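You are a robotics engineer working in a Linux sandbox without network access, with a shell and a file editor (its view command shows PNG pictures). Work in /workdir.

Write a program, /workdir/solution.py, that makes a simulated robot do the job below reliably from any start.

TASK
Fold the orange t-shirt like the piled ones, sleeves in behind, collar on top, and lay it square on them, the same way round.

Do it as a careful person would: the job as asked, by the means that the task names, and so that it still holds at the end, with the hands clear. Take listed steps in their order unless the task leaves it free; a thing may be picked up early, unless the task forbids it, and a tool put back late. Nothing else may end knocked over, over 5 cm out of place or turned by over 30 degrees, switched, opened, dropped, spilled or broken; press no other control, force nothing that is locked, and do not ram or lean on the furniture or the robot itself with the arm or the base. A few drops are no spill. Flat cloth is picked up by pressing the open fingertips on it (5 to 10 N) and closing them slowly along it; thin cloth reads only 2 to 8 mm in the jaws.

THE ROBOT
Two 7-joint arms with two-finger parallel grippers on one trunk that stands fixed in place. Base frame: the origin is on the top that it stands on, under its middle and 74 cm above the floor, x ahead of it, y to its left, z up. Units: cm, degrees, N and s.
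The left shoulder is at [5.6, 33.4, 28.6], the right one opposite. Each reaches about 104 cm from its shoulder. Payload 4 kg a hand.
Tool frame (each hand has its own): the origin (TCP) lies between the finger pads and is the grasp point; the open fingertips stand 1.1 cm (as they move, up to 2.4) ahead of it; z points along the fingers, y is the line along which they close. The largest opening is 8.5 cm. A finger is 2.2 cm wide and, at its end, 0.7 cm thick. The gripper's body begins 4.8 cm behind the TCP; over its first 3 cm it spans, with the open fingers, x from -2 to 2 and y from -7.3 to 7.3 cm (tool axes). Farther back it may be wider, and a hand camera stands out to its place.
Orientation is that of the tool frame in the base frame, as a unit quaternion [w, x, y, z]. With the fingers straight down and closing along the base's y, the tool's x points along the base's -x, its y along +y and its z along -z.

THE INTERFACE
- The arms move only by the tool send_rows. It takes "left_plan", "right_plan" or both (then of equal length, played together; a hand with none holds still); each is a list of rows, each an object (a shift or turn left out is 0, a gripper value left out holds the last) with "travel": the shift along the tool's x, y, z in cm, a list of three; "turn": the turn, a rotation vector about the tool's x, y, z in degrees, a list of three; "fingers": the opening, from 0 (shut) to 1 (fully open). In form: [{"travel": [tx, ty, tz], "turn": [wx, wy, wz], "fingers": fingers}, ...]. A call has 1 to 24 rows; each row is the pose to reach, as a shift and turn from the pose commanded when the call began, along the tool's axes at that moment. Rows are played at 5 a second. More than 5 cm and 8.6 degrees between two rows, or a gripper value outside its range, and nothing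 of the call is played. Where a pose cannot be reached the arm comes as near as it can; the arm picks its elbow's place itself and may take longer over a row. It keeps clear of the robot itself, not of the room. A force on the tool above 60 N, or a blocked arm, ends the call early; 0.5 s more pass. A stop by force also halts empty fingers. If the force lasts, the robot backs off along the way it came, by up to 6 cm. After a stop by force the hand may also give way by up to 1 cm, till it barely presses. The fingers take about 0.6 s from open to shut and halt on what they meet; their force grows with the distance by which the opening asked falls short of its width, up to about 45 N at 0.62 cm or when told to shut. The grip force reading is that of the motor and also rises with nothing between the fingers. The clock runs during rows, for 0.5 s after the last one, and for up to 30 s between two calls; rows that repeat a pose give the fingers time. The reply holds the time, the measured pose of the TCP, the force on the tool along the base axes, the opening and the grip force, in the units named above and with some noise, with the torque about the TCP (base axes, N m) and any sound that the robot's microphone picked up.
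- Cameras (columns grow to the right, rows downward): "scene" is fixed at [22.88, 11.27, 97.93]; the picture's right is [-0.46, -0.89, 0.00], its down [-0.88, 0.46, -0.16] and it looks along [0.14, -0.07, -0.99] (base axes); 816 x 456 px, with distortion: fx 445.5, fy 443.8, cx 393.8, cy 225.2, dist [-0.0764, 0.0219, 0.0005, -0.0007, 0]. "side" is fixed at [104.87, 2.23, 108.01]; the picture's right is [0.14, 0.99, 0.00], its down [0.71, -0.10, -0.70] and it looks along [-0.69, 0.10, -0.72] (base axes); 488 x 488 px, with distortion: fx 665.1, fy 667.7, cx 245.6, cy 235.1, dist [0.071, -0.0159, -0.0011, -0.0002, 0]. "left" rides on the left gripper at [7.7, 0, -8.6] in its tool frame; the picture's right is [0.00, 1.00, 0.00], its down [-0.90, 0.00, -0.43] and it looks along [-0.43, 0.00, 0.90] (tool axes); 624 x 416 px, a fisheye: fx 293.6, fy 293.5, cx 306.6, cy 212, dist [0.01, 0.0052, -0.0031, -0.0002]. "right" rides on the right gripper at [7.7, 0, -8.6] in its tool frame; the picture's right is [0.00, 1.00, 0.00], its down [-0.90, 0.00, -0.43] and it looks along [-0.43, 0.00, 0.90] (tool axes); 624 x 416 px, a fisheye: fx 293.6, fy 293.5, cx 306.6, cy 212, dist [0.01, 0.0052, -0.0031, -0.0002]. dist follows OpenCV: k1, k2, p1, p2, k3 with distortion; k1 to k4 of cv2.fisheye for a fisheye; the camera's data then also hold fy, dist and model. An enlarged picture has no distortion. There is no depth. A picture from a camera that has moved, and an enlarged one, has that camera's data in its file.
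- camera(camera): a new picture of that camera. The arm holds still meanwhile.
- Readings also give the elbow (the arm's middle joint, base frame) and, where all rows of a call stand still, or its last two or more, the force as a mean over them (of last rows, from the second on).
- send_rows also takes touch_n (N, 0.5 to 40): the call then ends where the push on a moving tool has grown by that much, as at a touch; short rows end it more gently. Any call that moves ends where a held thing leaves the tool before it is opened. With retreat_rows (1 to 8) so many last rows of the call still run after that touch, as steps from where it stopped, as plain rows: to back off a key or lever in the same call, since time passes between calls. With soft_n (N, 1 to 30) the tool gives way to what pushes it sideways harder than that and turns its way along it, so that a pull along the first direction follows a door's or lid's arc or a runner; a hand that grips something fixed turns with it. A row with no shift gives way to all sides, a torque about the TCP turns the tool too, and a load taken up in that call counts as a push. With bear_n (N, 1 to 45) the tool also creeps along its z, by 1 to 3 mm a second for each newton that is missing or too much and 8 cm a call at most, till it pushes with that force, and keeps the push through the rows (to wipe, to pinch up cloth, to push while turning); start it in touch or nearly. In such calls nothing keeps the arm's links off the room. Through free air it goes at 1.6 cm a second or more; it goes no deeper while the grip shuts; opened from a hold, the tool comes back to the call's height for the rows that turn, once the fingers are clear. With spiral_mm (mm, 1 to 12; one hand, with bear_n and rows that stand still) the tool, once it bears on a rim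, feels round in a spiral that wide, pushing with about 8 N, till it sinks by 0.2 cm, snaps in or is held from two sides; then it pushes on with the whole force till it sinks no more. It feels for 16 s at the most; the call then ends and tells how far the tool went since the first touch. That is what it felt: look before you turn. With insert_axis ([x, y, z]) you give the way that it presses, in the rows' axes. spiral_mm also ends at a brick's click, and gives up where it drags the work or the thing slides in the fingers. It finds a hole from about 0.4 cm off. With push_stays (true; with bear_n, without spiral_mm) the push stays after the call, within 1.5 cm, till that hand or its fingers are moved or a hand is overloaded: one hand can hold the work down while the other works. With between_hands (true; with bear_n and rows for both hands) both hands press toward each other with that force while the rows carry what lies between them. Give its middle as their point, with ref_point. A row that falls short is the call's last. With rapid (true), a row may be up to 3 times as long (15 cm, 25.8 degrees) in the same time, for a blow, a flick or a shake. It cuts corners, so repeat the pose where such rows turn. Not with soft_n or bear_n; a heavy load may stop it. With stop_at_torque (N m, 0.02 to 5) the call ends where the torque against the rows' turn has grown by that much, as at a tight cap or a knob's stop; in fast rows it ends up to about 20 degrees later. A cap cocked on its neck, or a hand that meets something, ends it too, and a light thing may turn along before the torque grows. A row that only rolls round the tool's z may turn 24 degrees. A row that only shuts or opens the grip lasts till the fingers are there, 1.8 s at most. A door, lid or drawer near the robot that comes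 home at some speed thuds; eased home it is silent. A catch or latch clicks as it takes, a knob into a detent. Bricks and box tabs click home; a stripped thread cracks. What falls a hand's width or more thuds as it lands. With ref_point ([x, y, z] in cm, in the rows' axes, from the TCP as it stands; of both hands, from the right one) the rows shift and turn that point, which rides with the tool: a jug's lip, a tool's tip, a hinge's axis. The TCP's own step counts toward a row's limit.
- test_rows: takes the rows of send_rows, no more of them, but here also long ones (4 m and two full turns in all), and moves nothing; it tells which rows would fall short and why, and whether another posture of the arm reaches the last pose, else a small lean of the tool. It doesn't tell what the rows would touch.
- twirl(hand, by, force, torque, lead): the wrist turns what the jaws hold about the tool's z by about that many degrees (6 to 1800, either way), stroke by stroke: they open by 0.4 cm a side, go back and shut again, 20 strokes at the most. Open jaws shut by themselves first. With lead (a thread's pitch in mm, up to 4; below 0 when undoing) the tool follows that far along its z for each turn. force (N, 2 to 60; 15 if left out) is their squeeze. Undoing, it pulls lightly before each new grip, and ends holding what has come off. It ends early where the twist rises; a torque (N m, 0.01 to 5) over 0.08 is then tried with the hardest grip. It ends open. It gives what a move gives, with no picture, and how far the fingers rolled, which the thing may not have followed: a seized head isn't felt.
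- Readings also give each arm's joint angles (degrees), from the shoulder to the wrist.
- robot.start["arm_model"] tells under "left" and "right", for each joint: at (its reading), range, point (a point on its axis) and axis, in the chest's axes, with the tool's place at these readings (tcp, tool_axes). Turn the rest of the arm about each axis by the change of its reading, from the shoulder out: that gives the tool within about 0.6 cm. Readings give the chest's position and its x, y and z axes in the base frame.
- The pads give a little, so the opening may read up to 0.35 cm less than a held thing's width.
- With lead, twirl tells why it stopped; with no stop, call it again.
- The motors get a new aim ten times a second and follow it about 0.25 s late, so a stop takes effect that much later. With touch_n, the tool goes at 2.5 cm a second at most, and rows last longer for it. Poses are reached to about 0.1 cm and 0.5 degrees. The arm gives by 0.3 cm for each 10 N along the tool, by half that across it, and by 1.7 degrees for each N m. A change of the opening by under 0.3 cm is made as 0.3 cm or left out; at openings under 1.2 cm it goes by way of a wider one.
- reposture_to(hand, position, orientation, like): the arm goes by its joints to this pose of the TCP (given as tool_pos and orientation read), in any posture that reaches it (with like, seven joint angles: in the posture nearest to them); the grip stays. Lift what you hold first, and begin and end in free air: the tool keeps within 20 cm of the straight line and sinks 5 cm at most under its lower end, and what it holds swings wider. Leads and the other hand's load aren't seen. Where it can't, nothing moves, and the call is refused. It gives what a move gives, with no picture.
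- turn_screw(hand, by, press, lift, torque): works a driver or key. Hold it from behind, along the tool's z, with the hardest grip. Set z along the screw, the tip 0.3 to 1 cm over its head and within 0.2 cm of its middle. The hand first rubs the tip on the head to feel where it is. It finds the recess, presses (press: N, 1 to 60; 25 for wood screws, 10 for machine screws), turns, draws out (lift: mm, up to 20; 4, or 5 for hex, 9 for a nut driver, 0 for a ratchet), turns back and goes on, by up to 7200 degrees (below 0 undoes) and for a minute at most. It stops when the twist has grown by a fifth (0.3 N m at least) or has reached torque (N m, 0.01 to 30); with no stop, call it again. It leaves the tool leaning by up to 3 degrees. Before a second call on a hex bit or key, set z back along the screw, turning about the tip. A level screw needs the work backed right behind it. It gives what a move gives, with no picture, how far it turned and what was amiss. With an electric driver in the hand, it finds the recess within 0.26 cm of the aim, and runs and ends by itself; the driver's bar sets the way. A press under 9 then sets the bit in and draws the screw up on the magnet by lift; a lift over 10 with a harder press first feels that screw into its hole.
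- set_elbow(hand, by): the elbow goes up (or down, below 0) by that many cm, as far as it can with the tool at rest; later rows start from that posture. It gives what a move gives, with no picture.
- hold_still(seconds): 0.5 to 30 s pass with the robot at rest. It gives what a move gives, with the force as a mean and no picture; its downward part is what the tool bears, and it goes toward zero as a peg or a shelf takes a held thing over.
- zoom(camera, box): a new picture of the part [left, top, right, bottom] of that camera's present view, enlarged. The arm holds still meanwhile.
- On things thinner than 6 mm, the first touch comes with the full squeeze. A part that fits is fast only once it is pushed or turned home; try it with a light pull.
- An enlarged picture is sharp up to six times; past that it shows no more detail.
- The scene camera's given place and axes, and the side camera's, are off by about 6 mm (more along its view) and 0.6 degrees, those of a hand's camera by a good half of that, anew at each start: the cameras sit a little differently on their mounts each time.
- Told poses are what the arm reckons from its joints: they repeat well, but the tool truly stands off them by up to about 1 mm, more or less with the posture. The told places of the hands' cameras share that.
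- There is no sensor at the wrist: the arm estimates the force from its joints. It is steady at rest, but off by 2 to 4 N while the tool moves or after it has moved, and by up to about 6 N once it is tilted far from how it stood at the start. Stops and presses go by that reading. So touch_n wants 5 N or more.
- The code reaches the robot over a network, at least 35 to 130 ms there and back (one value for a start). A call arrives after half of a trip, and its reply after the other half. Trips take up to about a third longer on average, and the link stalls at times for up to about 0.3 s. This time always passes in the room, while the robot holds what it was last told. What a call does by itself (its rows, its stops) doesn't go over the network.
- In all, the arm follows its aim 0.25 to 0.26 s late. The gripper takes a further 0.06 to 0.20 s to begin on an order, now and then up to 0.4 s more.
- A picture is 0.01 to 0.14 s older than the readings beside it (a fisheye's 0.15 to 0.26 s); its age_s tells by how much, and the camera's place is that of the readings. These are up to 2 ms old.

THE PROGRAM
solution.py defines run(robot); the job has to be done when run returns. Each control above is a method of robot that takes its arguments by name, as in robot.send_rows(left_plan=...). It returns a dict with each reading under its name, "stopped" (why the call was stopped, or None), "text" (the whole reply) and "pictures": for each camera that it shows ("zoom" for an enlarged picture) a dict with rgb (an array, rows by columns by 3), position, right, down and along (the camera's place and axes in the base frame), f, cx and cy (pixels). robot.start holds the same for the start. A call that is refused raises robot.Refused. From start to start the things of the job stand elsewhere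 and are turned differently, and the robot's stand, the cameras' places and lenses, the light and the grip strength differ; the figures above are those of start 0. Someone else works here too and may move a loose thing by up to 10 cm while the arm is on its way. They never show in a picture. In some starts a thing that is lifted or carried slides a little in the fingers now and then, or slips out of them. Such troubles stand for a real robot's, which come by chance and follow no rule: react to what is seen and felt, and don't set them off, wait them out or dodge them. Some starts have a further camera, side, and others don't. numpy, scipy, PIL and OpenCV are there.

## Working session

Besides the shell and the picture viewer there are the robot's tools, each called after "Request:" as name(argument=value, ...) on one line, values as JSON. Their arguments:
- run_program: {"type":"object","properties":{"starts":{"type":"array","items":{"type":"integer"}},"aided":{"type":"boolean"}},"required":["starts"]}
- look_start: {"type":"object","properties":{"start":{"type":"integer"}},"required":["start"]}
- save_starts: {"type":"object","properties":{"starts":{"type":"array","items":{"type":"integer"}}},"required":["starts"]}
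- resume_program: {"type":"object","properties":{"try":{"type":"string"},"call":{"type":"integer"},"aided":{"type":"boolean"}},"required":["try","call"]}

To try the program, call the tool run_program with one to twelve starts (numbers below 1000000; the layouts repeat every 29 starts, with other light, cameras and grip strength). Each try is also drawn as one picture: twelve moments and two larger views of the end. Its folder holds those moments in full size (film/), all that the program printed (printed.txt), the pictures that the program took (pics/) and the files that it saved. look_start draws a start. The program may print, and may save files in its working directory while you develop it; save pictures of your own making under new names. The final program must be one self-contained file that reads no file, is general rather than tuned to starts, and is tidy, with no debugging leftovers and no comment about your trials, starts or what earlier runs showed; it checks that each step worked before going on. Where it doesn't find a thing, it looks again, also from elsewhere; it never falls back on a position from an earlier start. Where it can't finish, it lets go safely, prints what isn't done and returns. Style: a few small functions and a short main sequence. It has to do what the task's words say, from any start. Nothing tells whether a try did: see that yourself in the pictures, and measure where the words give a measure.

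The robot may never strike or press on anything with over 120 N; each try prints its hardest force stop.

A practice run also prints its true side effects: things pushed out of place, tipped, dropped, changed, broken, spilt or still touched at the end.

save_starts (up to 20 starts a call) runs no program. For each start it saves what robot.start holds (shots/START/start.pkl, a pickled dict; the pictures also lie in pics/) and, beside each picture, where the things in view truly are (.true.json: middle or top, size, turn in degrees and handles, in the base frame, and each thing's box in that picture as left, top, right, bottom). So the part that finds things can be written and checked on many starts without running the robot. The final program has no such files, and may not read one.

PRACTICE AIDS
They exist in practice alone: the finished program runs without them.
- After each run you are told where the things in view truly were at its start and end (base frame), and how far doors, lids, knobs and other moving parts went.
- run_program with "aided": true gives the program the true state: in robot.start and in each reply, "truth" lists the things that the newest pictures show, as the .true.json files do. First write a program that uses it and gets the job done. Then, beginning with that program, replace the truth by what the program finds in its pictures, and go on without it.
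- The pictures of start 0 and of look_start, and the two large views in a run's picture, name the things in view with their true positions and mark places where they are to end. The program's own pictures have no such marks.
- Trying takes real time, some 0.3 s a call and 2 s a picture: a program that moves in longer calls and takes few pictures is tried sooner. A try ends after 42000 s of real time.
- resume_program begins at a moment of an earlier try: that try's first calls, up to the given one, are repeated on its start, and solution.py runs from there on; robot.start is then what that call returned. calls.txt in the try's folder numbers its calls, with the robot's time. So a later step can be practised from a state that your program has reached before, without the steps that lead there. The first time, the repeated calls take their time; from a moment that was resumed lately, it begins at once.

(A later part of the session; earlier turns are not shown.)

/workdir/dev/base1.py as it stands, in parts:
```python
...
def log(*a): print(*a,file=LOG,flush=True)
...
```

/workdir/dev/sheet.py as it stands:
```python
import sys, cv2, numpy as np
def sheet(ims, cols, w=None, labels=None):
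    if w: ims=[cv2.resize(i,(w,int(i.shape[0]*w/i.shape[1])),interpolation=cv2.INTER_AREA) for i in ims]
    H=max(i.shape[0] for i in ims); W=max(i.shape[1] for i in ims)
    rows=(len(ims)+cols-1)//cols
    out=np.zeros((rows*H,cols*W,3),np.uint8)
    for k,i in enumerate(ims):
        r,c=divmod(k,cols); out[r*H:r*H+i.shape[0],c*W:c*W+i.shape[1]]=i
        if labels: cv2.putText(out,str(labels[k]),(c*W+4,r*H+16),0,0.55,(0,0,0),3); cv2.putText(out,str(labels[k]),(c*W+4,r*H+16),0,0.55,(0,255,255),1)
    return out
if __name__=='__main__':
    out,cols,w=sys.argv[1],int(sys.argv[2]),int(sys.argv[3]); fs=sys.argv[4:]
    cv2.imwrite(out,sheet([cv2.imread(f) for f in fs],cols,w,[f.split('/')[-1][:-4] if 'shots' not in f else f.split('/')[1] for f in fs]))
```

View /workdir/tmp/a.png

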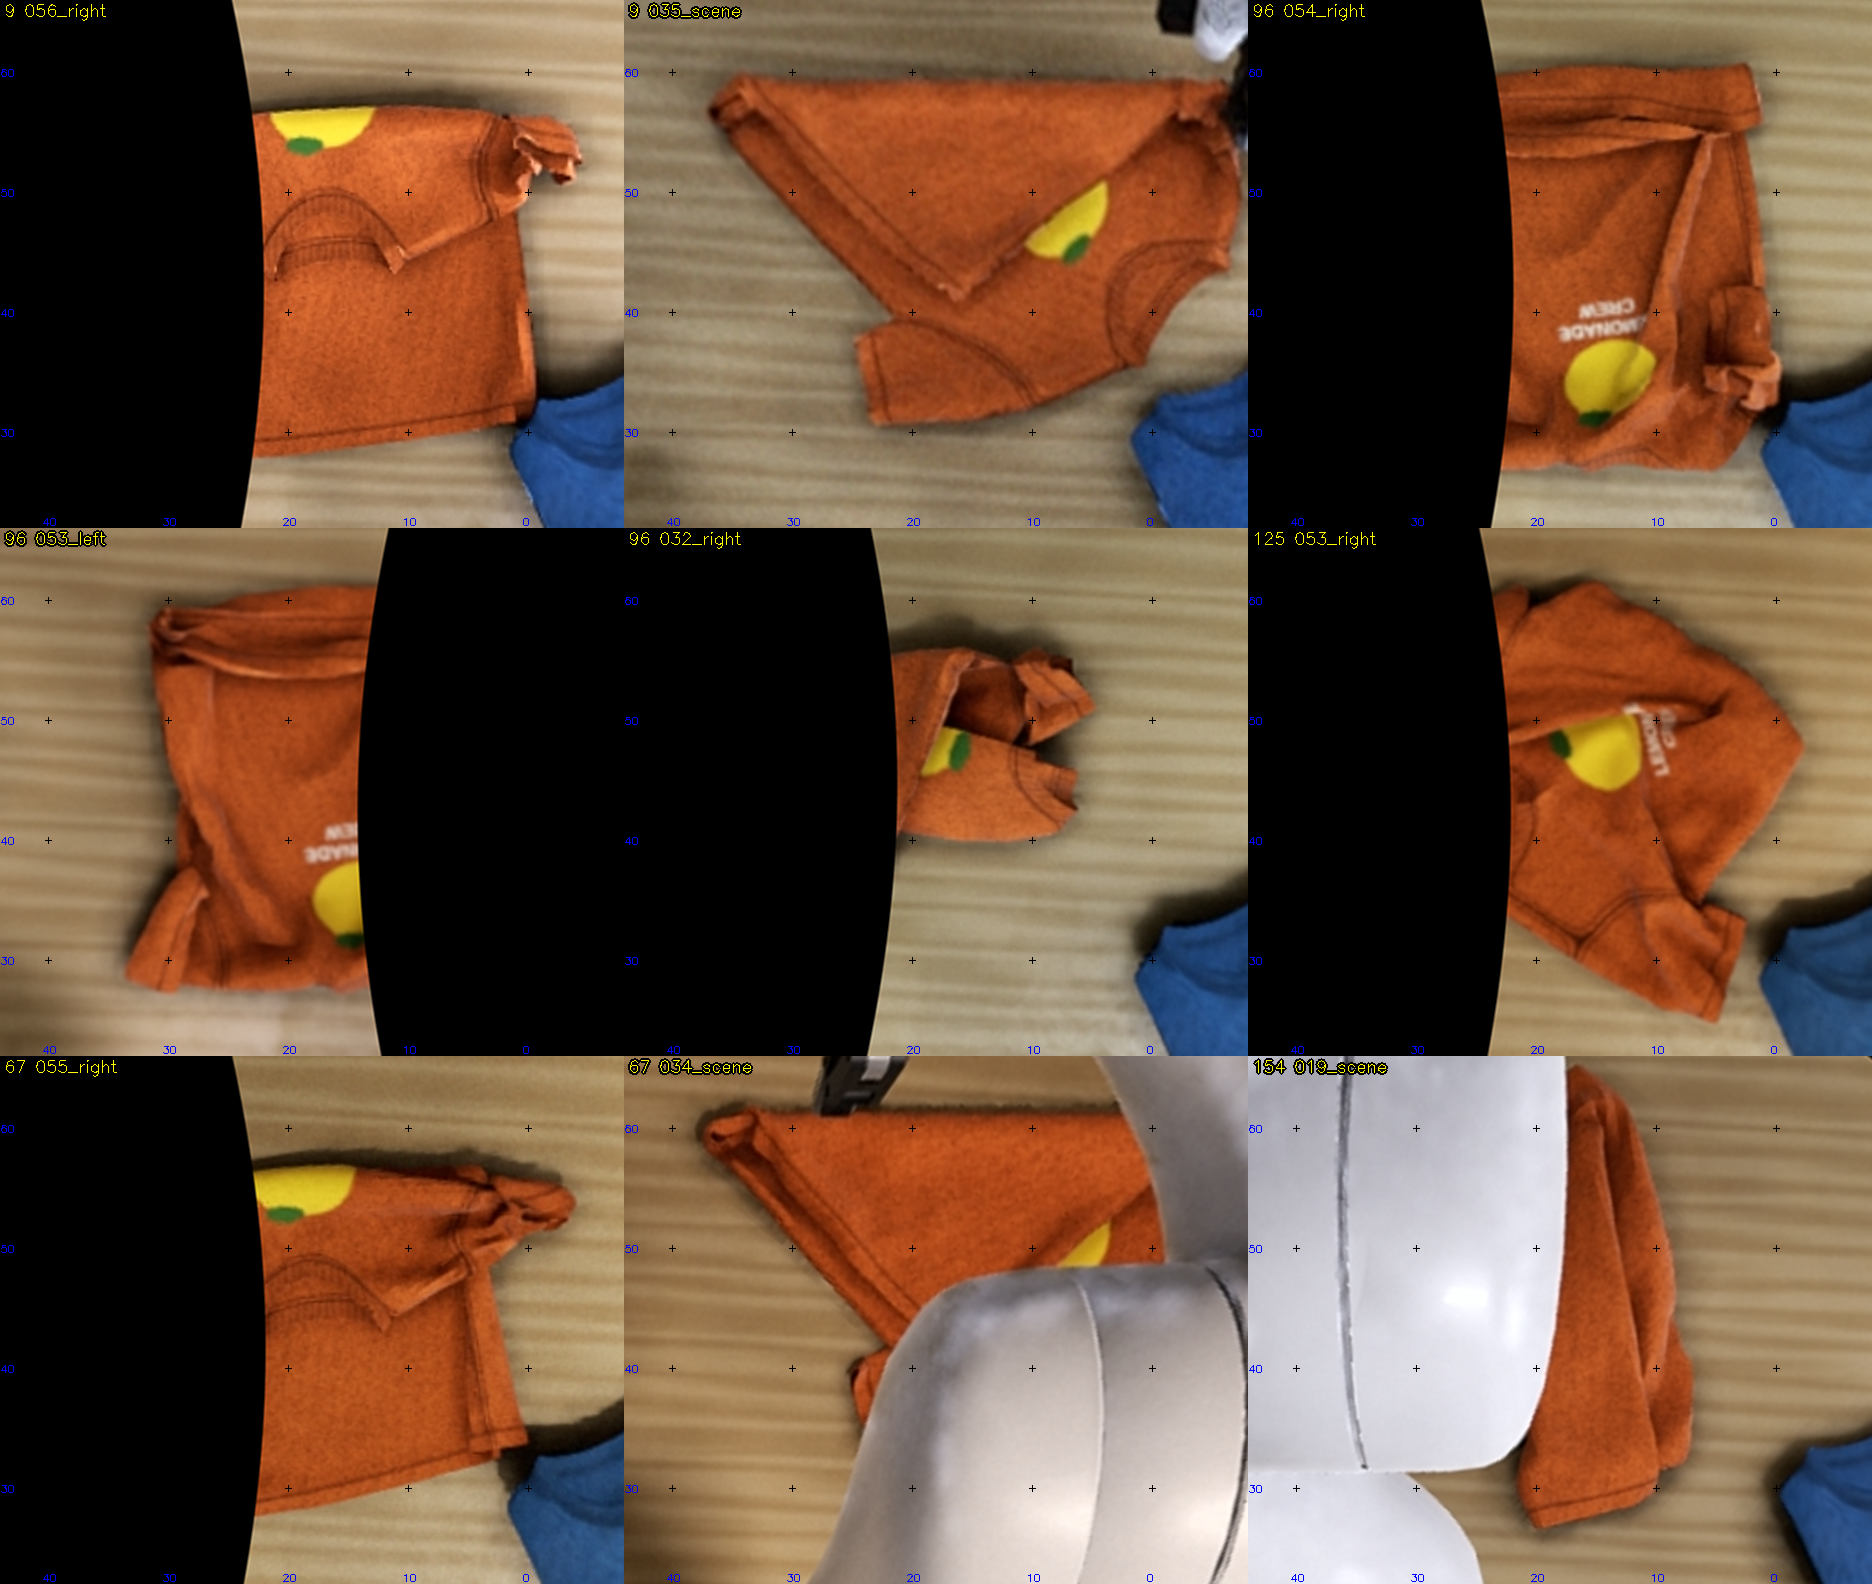

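View /workdir/tmp/b.png

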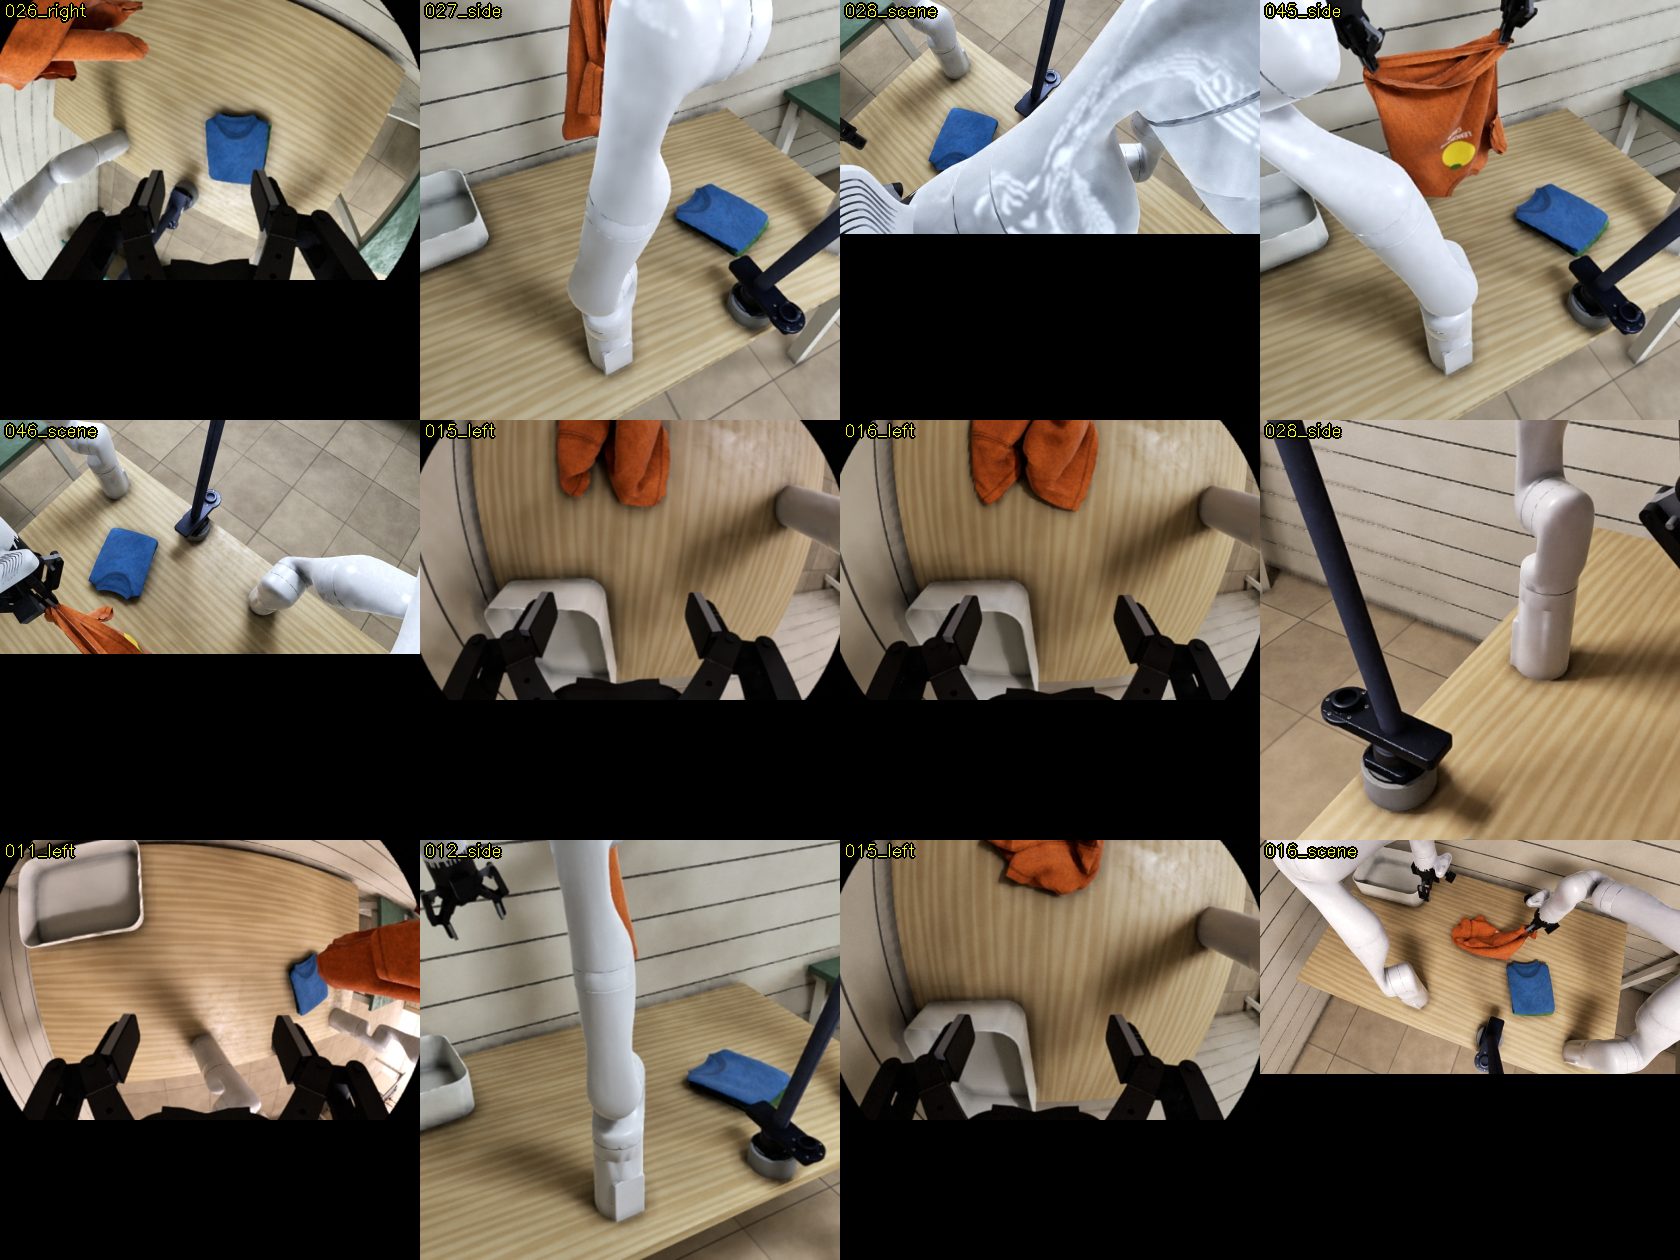

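```bash
cd /workdir/runs; for r in 9 38 67 125; do echo == $r; python3 - <<E
L=open('008_start$r/log.txt').read().split('\n')
import re
for i,l in enumerate(L):
    if l.startswith('PINCH'):
        h=l.split()[1][0]; print(l[:60]); k=0
        for j in range(i+1,i+20):
            if re.match(r'\d+ go',L[j]):
                x=L[j+1] if h=='l' else L[j+2]; print('   ',L[j],re.sub(r' q \[.*','',x.strip())); k+=1
                if k==4: break
E
done 2>&1 | cut -c1-150; grep -A3 "^34 go" 008_start9/log.txt | cut -c1-400; cd ..; python3 dev/sheet.py tmp/b.png 3 624 runs/008_start9/pics/028_right.png runs/008_start67/pics/027_right.png runs/008_start38/pics/027_right.png runs/008_start38/pics/051_right.png runs/008_start38/pics/056_right.png runs/008_start154/pics/018_right.png
```

```text
== 9
PINCH right [25.10195271  5.40836029] 114.09201952899033 tan
    4 go13 t 20.9 wall 58 r [25.0, 5.5, 3.9, 114.2, -0.3, 0.0] F [0.5, -1.6, 0.5] w 5.01 ff 0.0
    5 go1 t 22.6 wall 105 r [25.1, 5.5, 2.4, 114.1, -0.3, -0.1] F [0.6, -2.0, 1.2] w 5.04 ff 0.2
    6 go4 t 25.9 wall 217 r [25.1, 5.5, 2.7, 114.2, -0.0, 0.2] F [-1.5, -1.5, 6.3] w 0.44 ff 40.8
    7 go19 t 31.1 wall 435 r [41.9, 17.9, 69.6, 54.7, 34.2, 47.9] F [0.5, 1.1, -0.8] w 0.44 ff 41.0
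PINCH left [38.61204143 34.21024238] -84.46910532256928 tan
    14 go5 t 39.1 wall 760 l [38.7, 34.4, 3.8, -84.3, 0.3, 0.0] F [-0.1, -0.8, 0.0] w 5.04 ff 0.1
    15 go1 t 40.7 wall 816 l [38.7, 34.2, 2.5, -84.3, -1.9, 0.3] F [1.1, 3.7, -1.0] w 5.04 ff 0.0
    16 go4 t 47.7 wall 1233 l [38.8, 34.2, 2.7, -84.6, -1.9, -0.1] F [2.1, 0.5, 7.2] w 0.4 ff 11.1
    17 go3 t 49.6 wall 1327 l [38.6, 34.2, 12.5, -84.5, -2.3, -0.1] F [-0.6, -0.1, -1.2] w 0.36 ff 10.4
PINCH left [35.31224528 20.9121958 ] -29.63391478717666 tan
    29 go10 t 66.7 wall 1995 l [35.2, 21.0, 3.8, -29.9, -0.3, 0.1] F [1.2, 0.1, -0.3] w 4.97 ff 0.1
    30 go1 t 68.3 wall 2045 l [35.4, 20.9, 2.4, -29.5, -2.0, 0.9] F [2.3, 1.2, 3.2] w 5.01 ff 0.5
    31 go4 t 75.4 wall 2297 l [35.4, 20.8, 2.7, -29.8, -1.6, 0.7] F [-0.3, -1.4, 7.4] w 0.4 ff 8.3
    32 go3 t 76.6 wall 2338 l [35.4, 21.0, 14.4, -29.7, -1.4, 0.9] F [0.6, 2.1, 0.1] w 0.4 ff 8.7
== 38
PINCH right [25.10195271  5.40836029] 24.092019528990335 rad
    4 go9 t 19.4 wall 58 r [25.0, 5.4, 3.9, 23.9, 0.0, -0.2] F [0.1, 0.1, -0.2] w 5.04 ff 0.1
    5 go1 t 21.0 wall 111 r [25.1, 5.5, 2.6, 23.9, 0.0, 0.0] F [0.4, 1.0, 2.0] w 5.04 ff 0.2
    6 go4 t 28.6 wall 431 r [25.2, 5.7, 2.8, 24.2, -0.1, 0.8] F [0.1, 2.5, 7.0] w 0.64 ff 7.6
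    7 go17 t 32.7 wall 600 r [42.0, 18.5, 69.5, 55.1, 33.7, 47.6] F [2.0, -0.4, -1.1] w 0.59 ff 7.0
PINCH left [38.87683787 23.0174875 ] 7.229001315519469 rad
    14 go15 t 41.8 wall 990 l [38.8, 23.0, 3.9, 7.7, -0.2, -0.0] F [0.6, 0.0, -0.6] w 5.04 ff 0.1
    15 go1 t 43.4 wall 1100 l [38.9, 23.0, 2.7, 7.2, -0.1, 0.1] F [-0.2, 0.2, 2.5] w 5.04 ff 0.5
    16 go4 t 50.4 wall 1465 l [39.0, 23.0, 3.0, 7.1, 0.2, 0.1] F [0.8, -0.5, 7.1] w 0.77 ff 11.1
    17 go3 t 51.6 wall 1517 l [38.9, 23.0, 12.7, 7.1, 0.2, 0.0] F [0.1, -0.7, -0.3] w 0.73 ff 9.9
PINCH left [44.7 27. ] 3.375077994860476e-14 rad
    29 go14 t 69.3 wall 2181 l [44.6, 26.9, 3.9, 0.0, 0.1, 0.1] F [-0.1, 0.1, 1.5] w 5.04 ff 0.2
    30 go1 t 70.8 wall 2233 l [44.8, 27.0, 3.2, 0.1, 0.3, 0.0] F [0.0, 0.0, 2.9] w 5.08 ff 0.6
    31 go4 t 73.9 wall 2357 l [44.8, 27.0, 3.4, 0.2, 0.3, -0.2] F [-1.4, 0.7, 7.1] w 1.08 ff 20.3
    32 go3 t 75.9 wall 2426 l [44.7, 27.0, 15.1, 0.2, 0.1, -0.3] F [0.2, -0.9, 0.4] w 1.03 ff 19.3
== 67
PINCH right [25.10195271  5.40836029] 114.09201952899033 tan
    4 go13 t 19.9 wall 54 r [25.0, 5.3, 3.8, 114.3, -0.2, -0.3] F [-0.6, -0.7, 0.6] w 5.05 ff 0.1
    5 go1 t 21.6 wall 102 r [25.1, 5.5, 2.4, 114.2, -0.3, -0.2] F [-0.3, -1.2, 4.1] w 5.05 ff 0.9
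    6 go3 t 23.5 wall 175 r [25.1, 5.4, 2.8, 113.9, -0.2, 0.1] F [0.0, -0.7, 2.2] w 0.43 ff 33.1
    7 go19 t 28.1 wall 355 r [41.9, 18.2, 70.0, 55.3, 33.8, 48.4] F [-1.0, -3.6, -2.2] w 0.4 ff 32.0
PINCH left [37.09706781 33.32014892] -82.23959785442968 tan
    14 go5 t 35.9 wall 680 l [37.0, 33.2, 3.9, -82.1, 0.0, -0.2] F [0.2, 0.3, 0.0] w 5.05 ff 0.0
    15 go1 t 37.5 wall 742 l [37.1, 33.4, 2.4, -82.0, -1.9, -0.0] F [0.9, 0.7, 2.3] w 5.05 ff 0.1
    16 go3 t 40.2 wall 859 l [37.1, 33.3, 2.7, -82.1, -1.9, -0.0] F [0.3, 0.8, 1.9] w 0.33 ff 29.6
    17 go3 t 41.5 wall 920 l [37.2, 33.2, 12.8, -82.2, -2.0, -0.1] F [0.5, 0.5, -0.4] w 0.33 ff 29.8
PINCH left [35.19988544 21.29075011] -30.278559085021925 tan
    29 go10 t 58.0 wall 1678 l [35.2, 21.4, 3.8, -30.4, 0.1, 0.1] F [0.1, 1.6, 2.1] w 5.02 ff 0.1
    30 go1 t 59.6 wall 1726 l [35.2, 21.4, 2.4, -30.5, -2.2, 0.8] F [1.8, -0.5, 3.0] w 5.02 ff 0.2
    31 go3 t 66.0 wall 2000 l [35.3, 21.3, 2.8, -30.4, -1.9, 0.9] F [-0.6, -1.8, 3.6] w 0.4 ff 10.6
    32 go3 t 67.2 wall 2046 l [35.2, 21.3, 14.8, -30.5, -1.8, 1.0] F [1.3, -0.9, 0.1] w 0.4 ff 9.9
== 125
PINCH right [25.10195271  5.40836029] 24.092019528990335 rad
    4 go9 t 19.5 wall 64 r [25.0, 5.2, 3.8, 24.5, -0.0, -0.5] F [0.2, -0.3, -0.9] w 5.05 ff 0.0
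    5 go1 t 21.0 wall 115 r [25.2, 5.4, 2.5, 24.1, 0.3, 0.3] F [-0.3, -0.8, 2.0] w 5.05 ff 0.5
    6 go3 t 22.7 wall 182 r [25.1, 5.5, 2.9, 24.1, 0.0, 0.4] F [-0.4, -0.3, 2.8] w 0.53 ff 32.1
    7 go17 t 27.0 wall 459 r [42.0, 18.1, 69.9, 54.7, 34.2, 47.9] F [0.2, 0.2, -1.9] w 0.53 ff 30.7
PINCH left [40.2588058  23.00573914] 4.139464775149911 rad
    14 go15 t 35.8 wall 843 l [40.3, 23.1, 3.9, 4.4, -0.3, -0.1] F [-1.3, 0.0, -0.4] w 5.05 ff 0.0
    15 go1 t 37.3 wall 926 l [40.3, 23.0, 2.7, 4.4, 0.1, 0.5] F [-1.4, 0.4, 2.3] w 5.05 ff 0.2
    16 go3 t 39.2 wall 1098 l [40.3, 23.1, 3.1, 4.4, 0.2, 0.4] F [-0.9, 1.1, 2.8] w 0.53 ff 32.9
    17 go3 t 40.5 wall 1229 l [40.2, 23.1, 13.1, 4.4, 0.2, 0.2] F [-0.5, -1.0, -1.4] w 0.53 ff 32.5
PINCH right [51.04167393 28.60247644] 62.89187712919824 rad
    27 go11 t 59.2 wall 2401 r [51.0, 28.7, 3.9, 63.1, 8.8, 12.0] F [-1.5, 1.2, -2.2] w 4.99 ff 0.0
    28 go1 t 60.7 wall 2467 r [51.1, 28.6, 2.7, 63.1, 8.7, 12.1] F [-1.1, 2.1, 1.4] w 4.99 ff 0.4
    29 go3 t 62.9 wall 2574 r [51.1, 28.6, 3.1, 63.0, 8.8, 12.5] F [0.0, 0.9, 1.9] w 0.53 ff 23.1
    30 go3 t 64.0 wall 2633 r [51.0, 28.6, 15.0, 63.0, 10.5, 14.6] F [-0.3, -0.2, -1.8] w 0.53 ff 22.1
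34 go2 t 81.6 wall 2473
       l [40.1, 38.0, 49.9, -60.1, 11.1, -14.7] F [0.2, -2.1, -0.5] w 0.4 ff 8.9 q [-10, 1, 15, 73, -18, 102, 81] E [6, 34, 71]
       r [40.0, -4.1, 49.9, 80.1, 9.9, 15.1] F [0.0, 1.2, 0.1] w 0.4 ff 41.2 q [16, 9, -25, 65, -1, 90, 39] E [12, -32, 70]
   SHORT {'left': np.float64(3.9609089865837626), 'right': np.float64(3.9308268850205037)} ["left joints allow a turn about the tool's z of: [90.0, -250.0]", "right joints allow a turn about the tool's z of: [220.0, -140.0]", "stopped in row 2 (left hand): the force on the tool changed by as much as was asked; the commanded pose now lies on the row's line, as far along as the tool got"]
```

View /workdir/tmp/b.png

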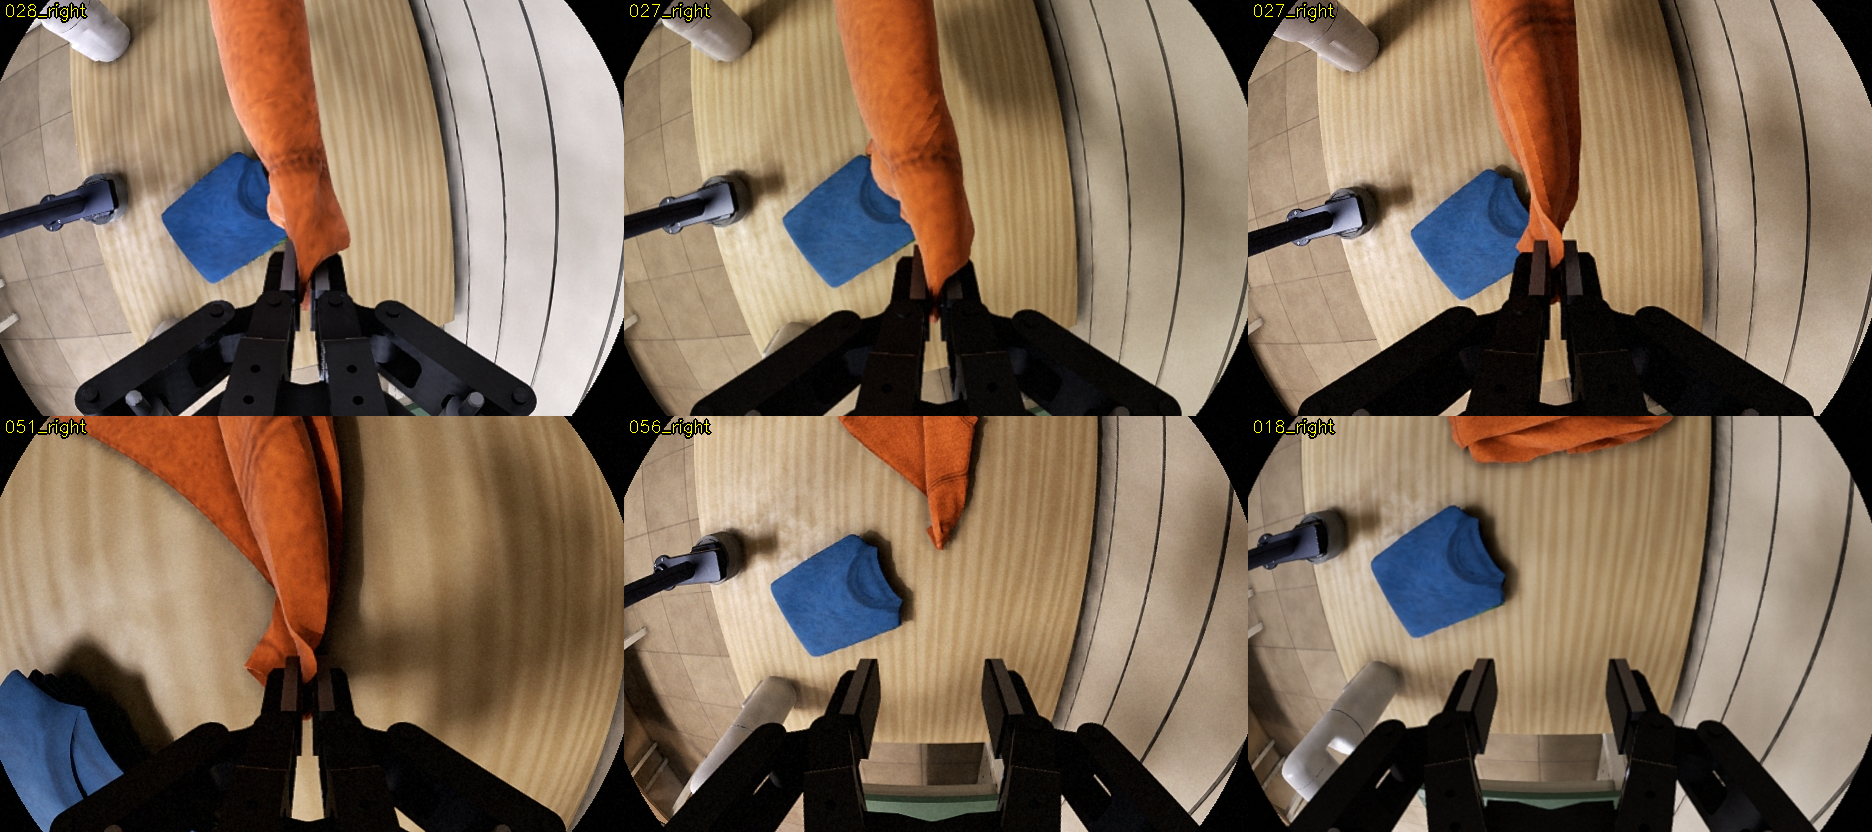

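```bash
cd /workdir; ls; ls dev runs; wc -l dev/*.py; cat dev/base1.py
```

```text
dev
pics
runs
shots
solution.py
start0
tmp
dev:
base0.py
base1.py
cam.py
e1.py
e2.py
e3.py
e4.py
ids.py
kin.py
mock0.py
sheet.py
tops.py

runs:
003_start9
004_start9
005_start0
005_start1
005_start12
005_start17
005_start2
005_start21
005_start26
005_start3
005_start4
005_start5
005_start6
005_start7
006_start3
006_start4
008_start125
008_start154
008_start38
008_start67
008_start9
008_start96
   50 dev/base0.py
   80 dev/base1.py
   24 dev/cam.py
   16 dev/e1.py
    6 dev/e2.py
   24 dev/e3.py
   76 dev/e4.py
    2 dev/ids.py
    8 dev/kin.py
   31 dev/mock0.py
   13 dev/sheet.py
   14 dev/tops.py
  344 total
import numpy as np, cv2, json, time
from scipy.spatial.transform import Rotation as Rot
HANDS=('left','right'); SIDE={'left':1,'right':-1}
SH={'left':np.array([6,33,28.58]),'right':np.array([6,-33,28.58])}
R0=Rot.from_quat([1,0,0,0])
def unit(v): v=np.asarray(v,float); return v/(np.linalg.norm(v)+1e-9)
def az(v): return float(np.degrees(np.arctan2(v[1],v[0])))
def dirv(a): return np.array([np.cos(np.radians(a)),np.sin(np.radians(a))])
def wrap(a,p=360): return (a+p/2)%p-p/2
def pose(xy,z,yaw,lean=(0,0)): return np.array([xy[0],xy[1],z,yaw,lean[0],lean[1]],float)
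def rot(P): return Rot.from_rotvec([P[5],-P[4],0],degrees=True)*Rot.from_euler('z',P[3],degrees=True)*R0
def topose(p,R,near):
    z=R.apply([0,0,1]); lean=unit(z[:2])*np.degrees(np.arccos(np.clip(-z[2],-1,1)))
    yaw=az((Rot.from_rotvec([lean[1],-lean[0],0],degrees=True).inv()*R).apply([1,0,0]))
    return np.r_[p,near+wrap(yaw-near),lean]
def ahead(w): return 1.05+np.sqrt(5.71**2-(w/2-0.49)**2)-4.30
def posture(h,P):
    R=rot(P).as_matrix(); z=R[:,2]; W=P[:3]-30.95*z; v=W-SH[h]; d=np.linalg.norm(v); u=v/d
    a=(42.08**2-31.44**2+d*d)/(2*d); r=np.sqrt(max(42.08**2-a*a,0)); up=unit(np.array([0,0,1])-u*u[2])
    E=SH[h]+a*u+r*up; f=unit(W-E); k=-unit(np.cross(f,z))
    return dict(d=round(d,1),q6=round(np.degrees(np.arccos(f@z))),q7=round(np.degrees(np.arctan2(np.cross(k,R[:,1])@z,k@R[:,1]))),E=E.round(),W=W.round())
def fit(h,P):
    o=unit(P[:2]-SH[h][:2])
    for t in sorted(range(-60,91,3),key=abs):
        Q=P+np.r_[0,0,0,0,o*t]; po=posture(h,Q)
        if 27<po['d']<69 and 15<po['q6']<104: return Q
    return P
LOG=open('log.txt','w')
def log(*a): print(*a,file=LOG,flush=True)
class Bot:
    def __init__(s,robot):
        s.r=robot; s.last=dict(robot.start); s.yaw={h:-SIDE[h]*30.0 for h in HANDS}; s.n=0; s.t0=time.time()
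    def keep(s,r): s.last.update(r); s.n+=1; return r
    def rot(s,h): q=s.last[h+'_orientation']; return Rot.from_quat([q[1],q[2],q[3],q[0]])
    def at(s,h): return topose(np.array(s.last[h+'_tool_pos'],float),s.rot(h),s.yaw[h])
    def home(s,h,P):
        q=rot(P).as_quat(); a=az(P[:2]-SH[h][:2])
        r=s.keep(s.r.reposture_to(hand=h,position=P[:3].tolist(),orientation=[q[3],q[0],q[1],q[2]],like=[-SIDE[h]*a,15,0,90,0,75,0])); s.yaw[h]=P[3]; s.say('home')
    def go(s,step=4.8,turn=8.2,**kw):
        """ways: lists of pose or (pose, opening cm)"""
        ways={h:kw.pop(h) for h in HANDS if h in kw}
        ways={h:[x if isinstance(x,tuple) else (x,None) for x in (w if isinstance(w,list) else [w])] for h,w in ways.items()}
        ways={h:[(fit(h,P),g) for P,g in w] for h,w in ways.items()}
        cur={h:s.at(h) for h in ways}; path={h:[] for h in ways}
        for k in range(len(next(iter(ways.values())))):
            n=1
            for h in ways:
                d=ways[h][k][0]-cur[h]
                n=max(n,int(np.ceil(max(np.linalg.norm(d[:3])/step,1.05*np.linalg.norm(d[3:])/turn))))
            while any(np.degrees((rot(cur[h]+(ways[h][k][0]-cur[h])*i/n).inv()*rot(cur[h]+(ways[h][k][0]-cur[h])*(i+1)/n)).magnitude())>turn for h in ways for i in range(n)): n+=1
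            for h in ways:
                P,g=ways[h][k]
                path[h]+=[(cur[h]+(P-cur[h])*i/n,g) for i in range(1,n+1)]; cur[h]=P
        N=len(next(iter(path.values())))
        for a in range(0,N,24):
            plans={}
            for h in ways:
                p0,Q=s.at(h)[:3],s.rot(h).inv(); rows=[]
                for P,g in path[h][a:a+24]:
                    row={'travel':Q.apply(P[:3]-p0).tolist(),'turn':(Q*rot(P)).as_rotvec(degrees=True).tolist()}
                    if g is not None: row['fingers']=float(np.clip(g/8.5,0,1))
                    rows.append(row)
                plans[h+'_plan']=rows; s.yaw[h]=P[3]
            r=s.keep(s.r.send_rows(**plans,**kw)); s.say('go%d'%len(rows))
            off={h:np.linalg.norm(s.at(h)[:3]-path[h][a:a+24][-1][0][:3]) for h in ways}
            if r['stopped'] or max(off.values())>1:
                log('   SHORT',off,[l for l in r['text'].split('\n') if not l.startswith(('left_','right_','chest','time'))]); return False
        return True
    def say(s,tag):
        r=s.last
        log(s.n,tag,'t',r['time_s'],'wall %d'%(time.time()-s.t0))
        for h in HANDS: log('      ',h[0],s.at(h).round(1).tolist(),'F',r[h+'_force'],'w',r[h+'_grip_width'],'ff',r[h+'_finger_force'],'q',np.round(r[h+'_joint angles']).astype(int).tolist(),'E',np.round(r[h+'_elbow']).astype(int).tolist())
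    def truth(s):
        for t in s.last.get('truth') or []:
            if 'own_corners' in t: s.tr=t; log('   TRUTH own',t['own_corners'],'neck',t['neck'],'open',t['lies_open'],'top',t['top_z'],'hull',t['corners'])
        return getattr(s,'tr',None)
    def look(s,c):
        r=s.keep(s.r.camera(camera=c)); log(s.n,'cam',c); s.truth(); return r['pictures'][c]
    def zoom(s,c,box):
        r=s.keep(s.r.zoom(camera=c,box=[int(b) for b in box])); log(s.n,'zoom',c); return r['pictures']['zoom']
```

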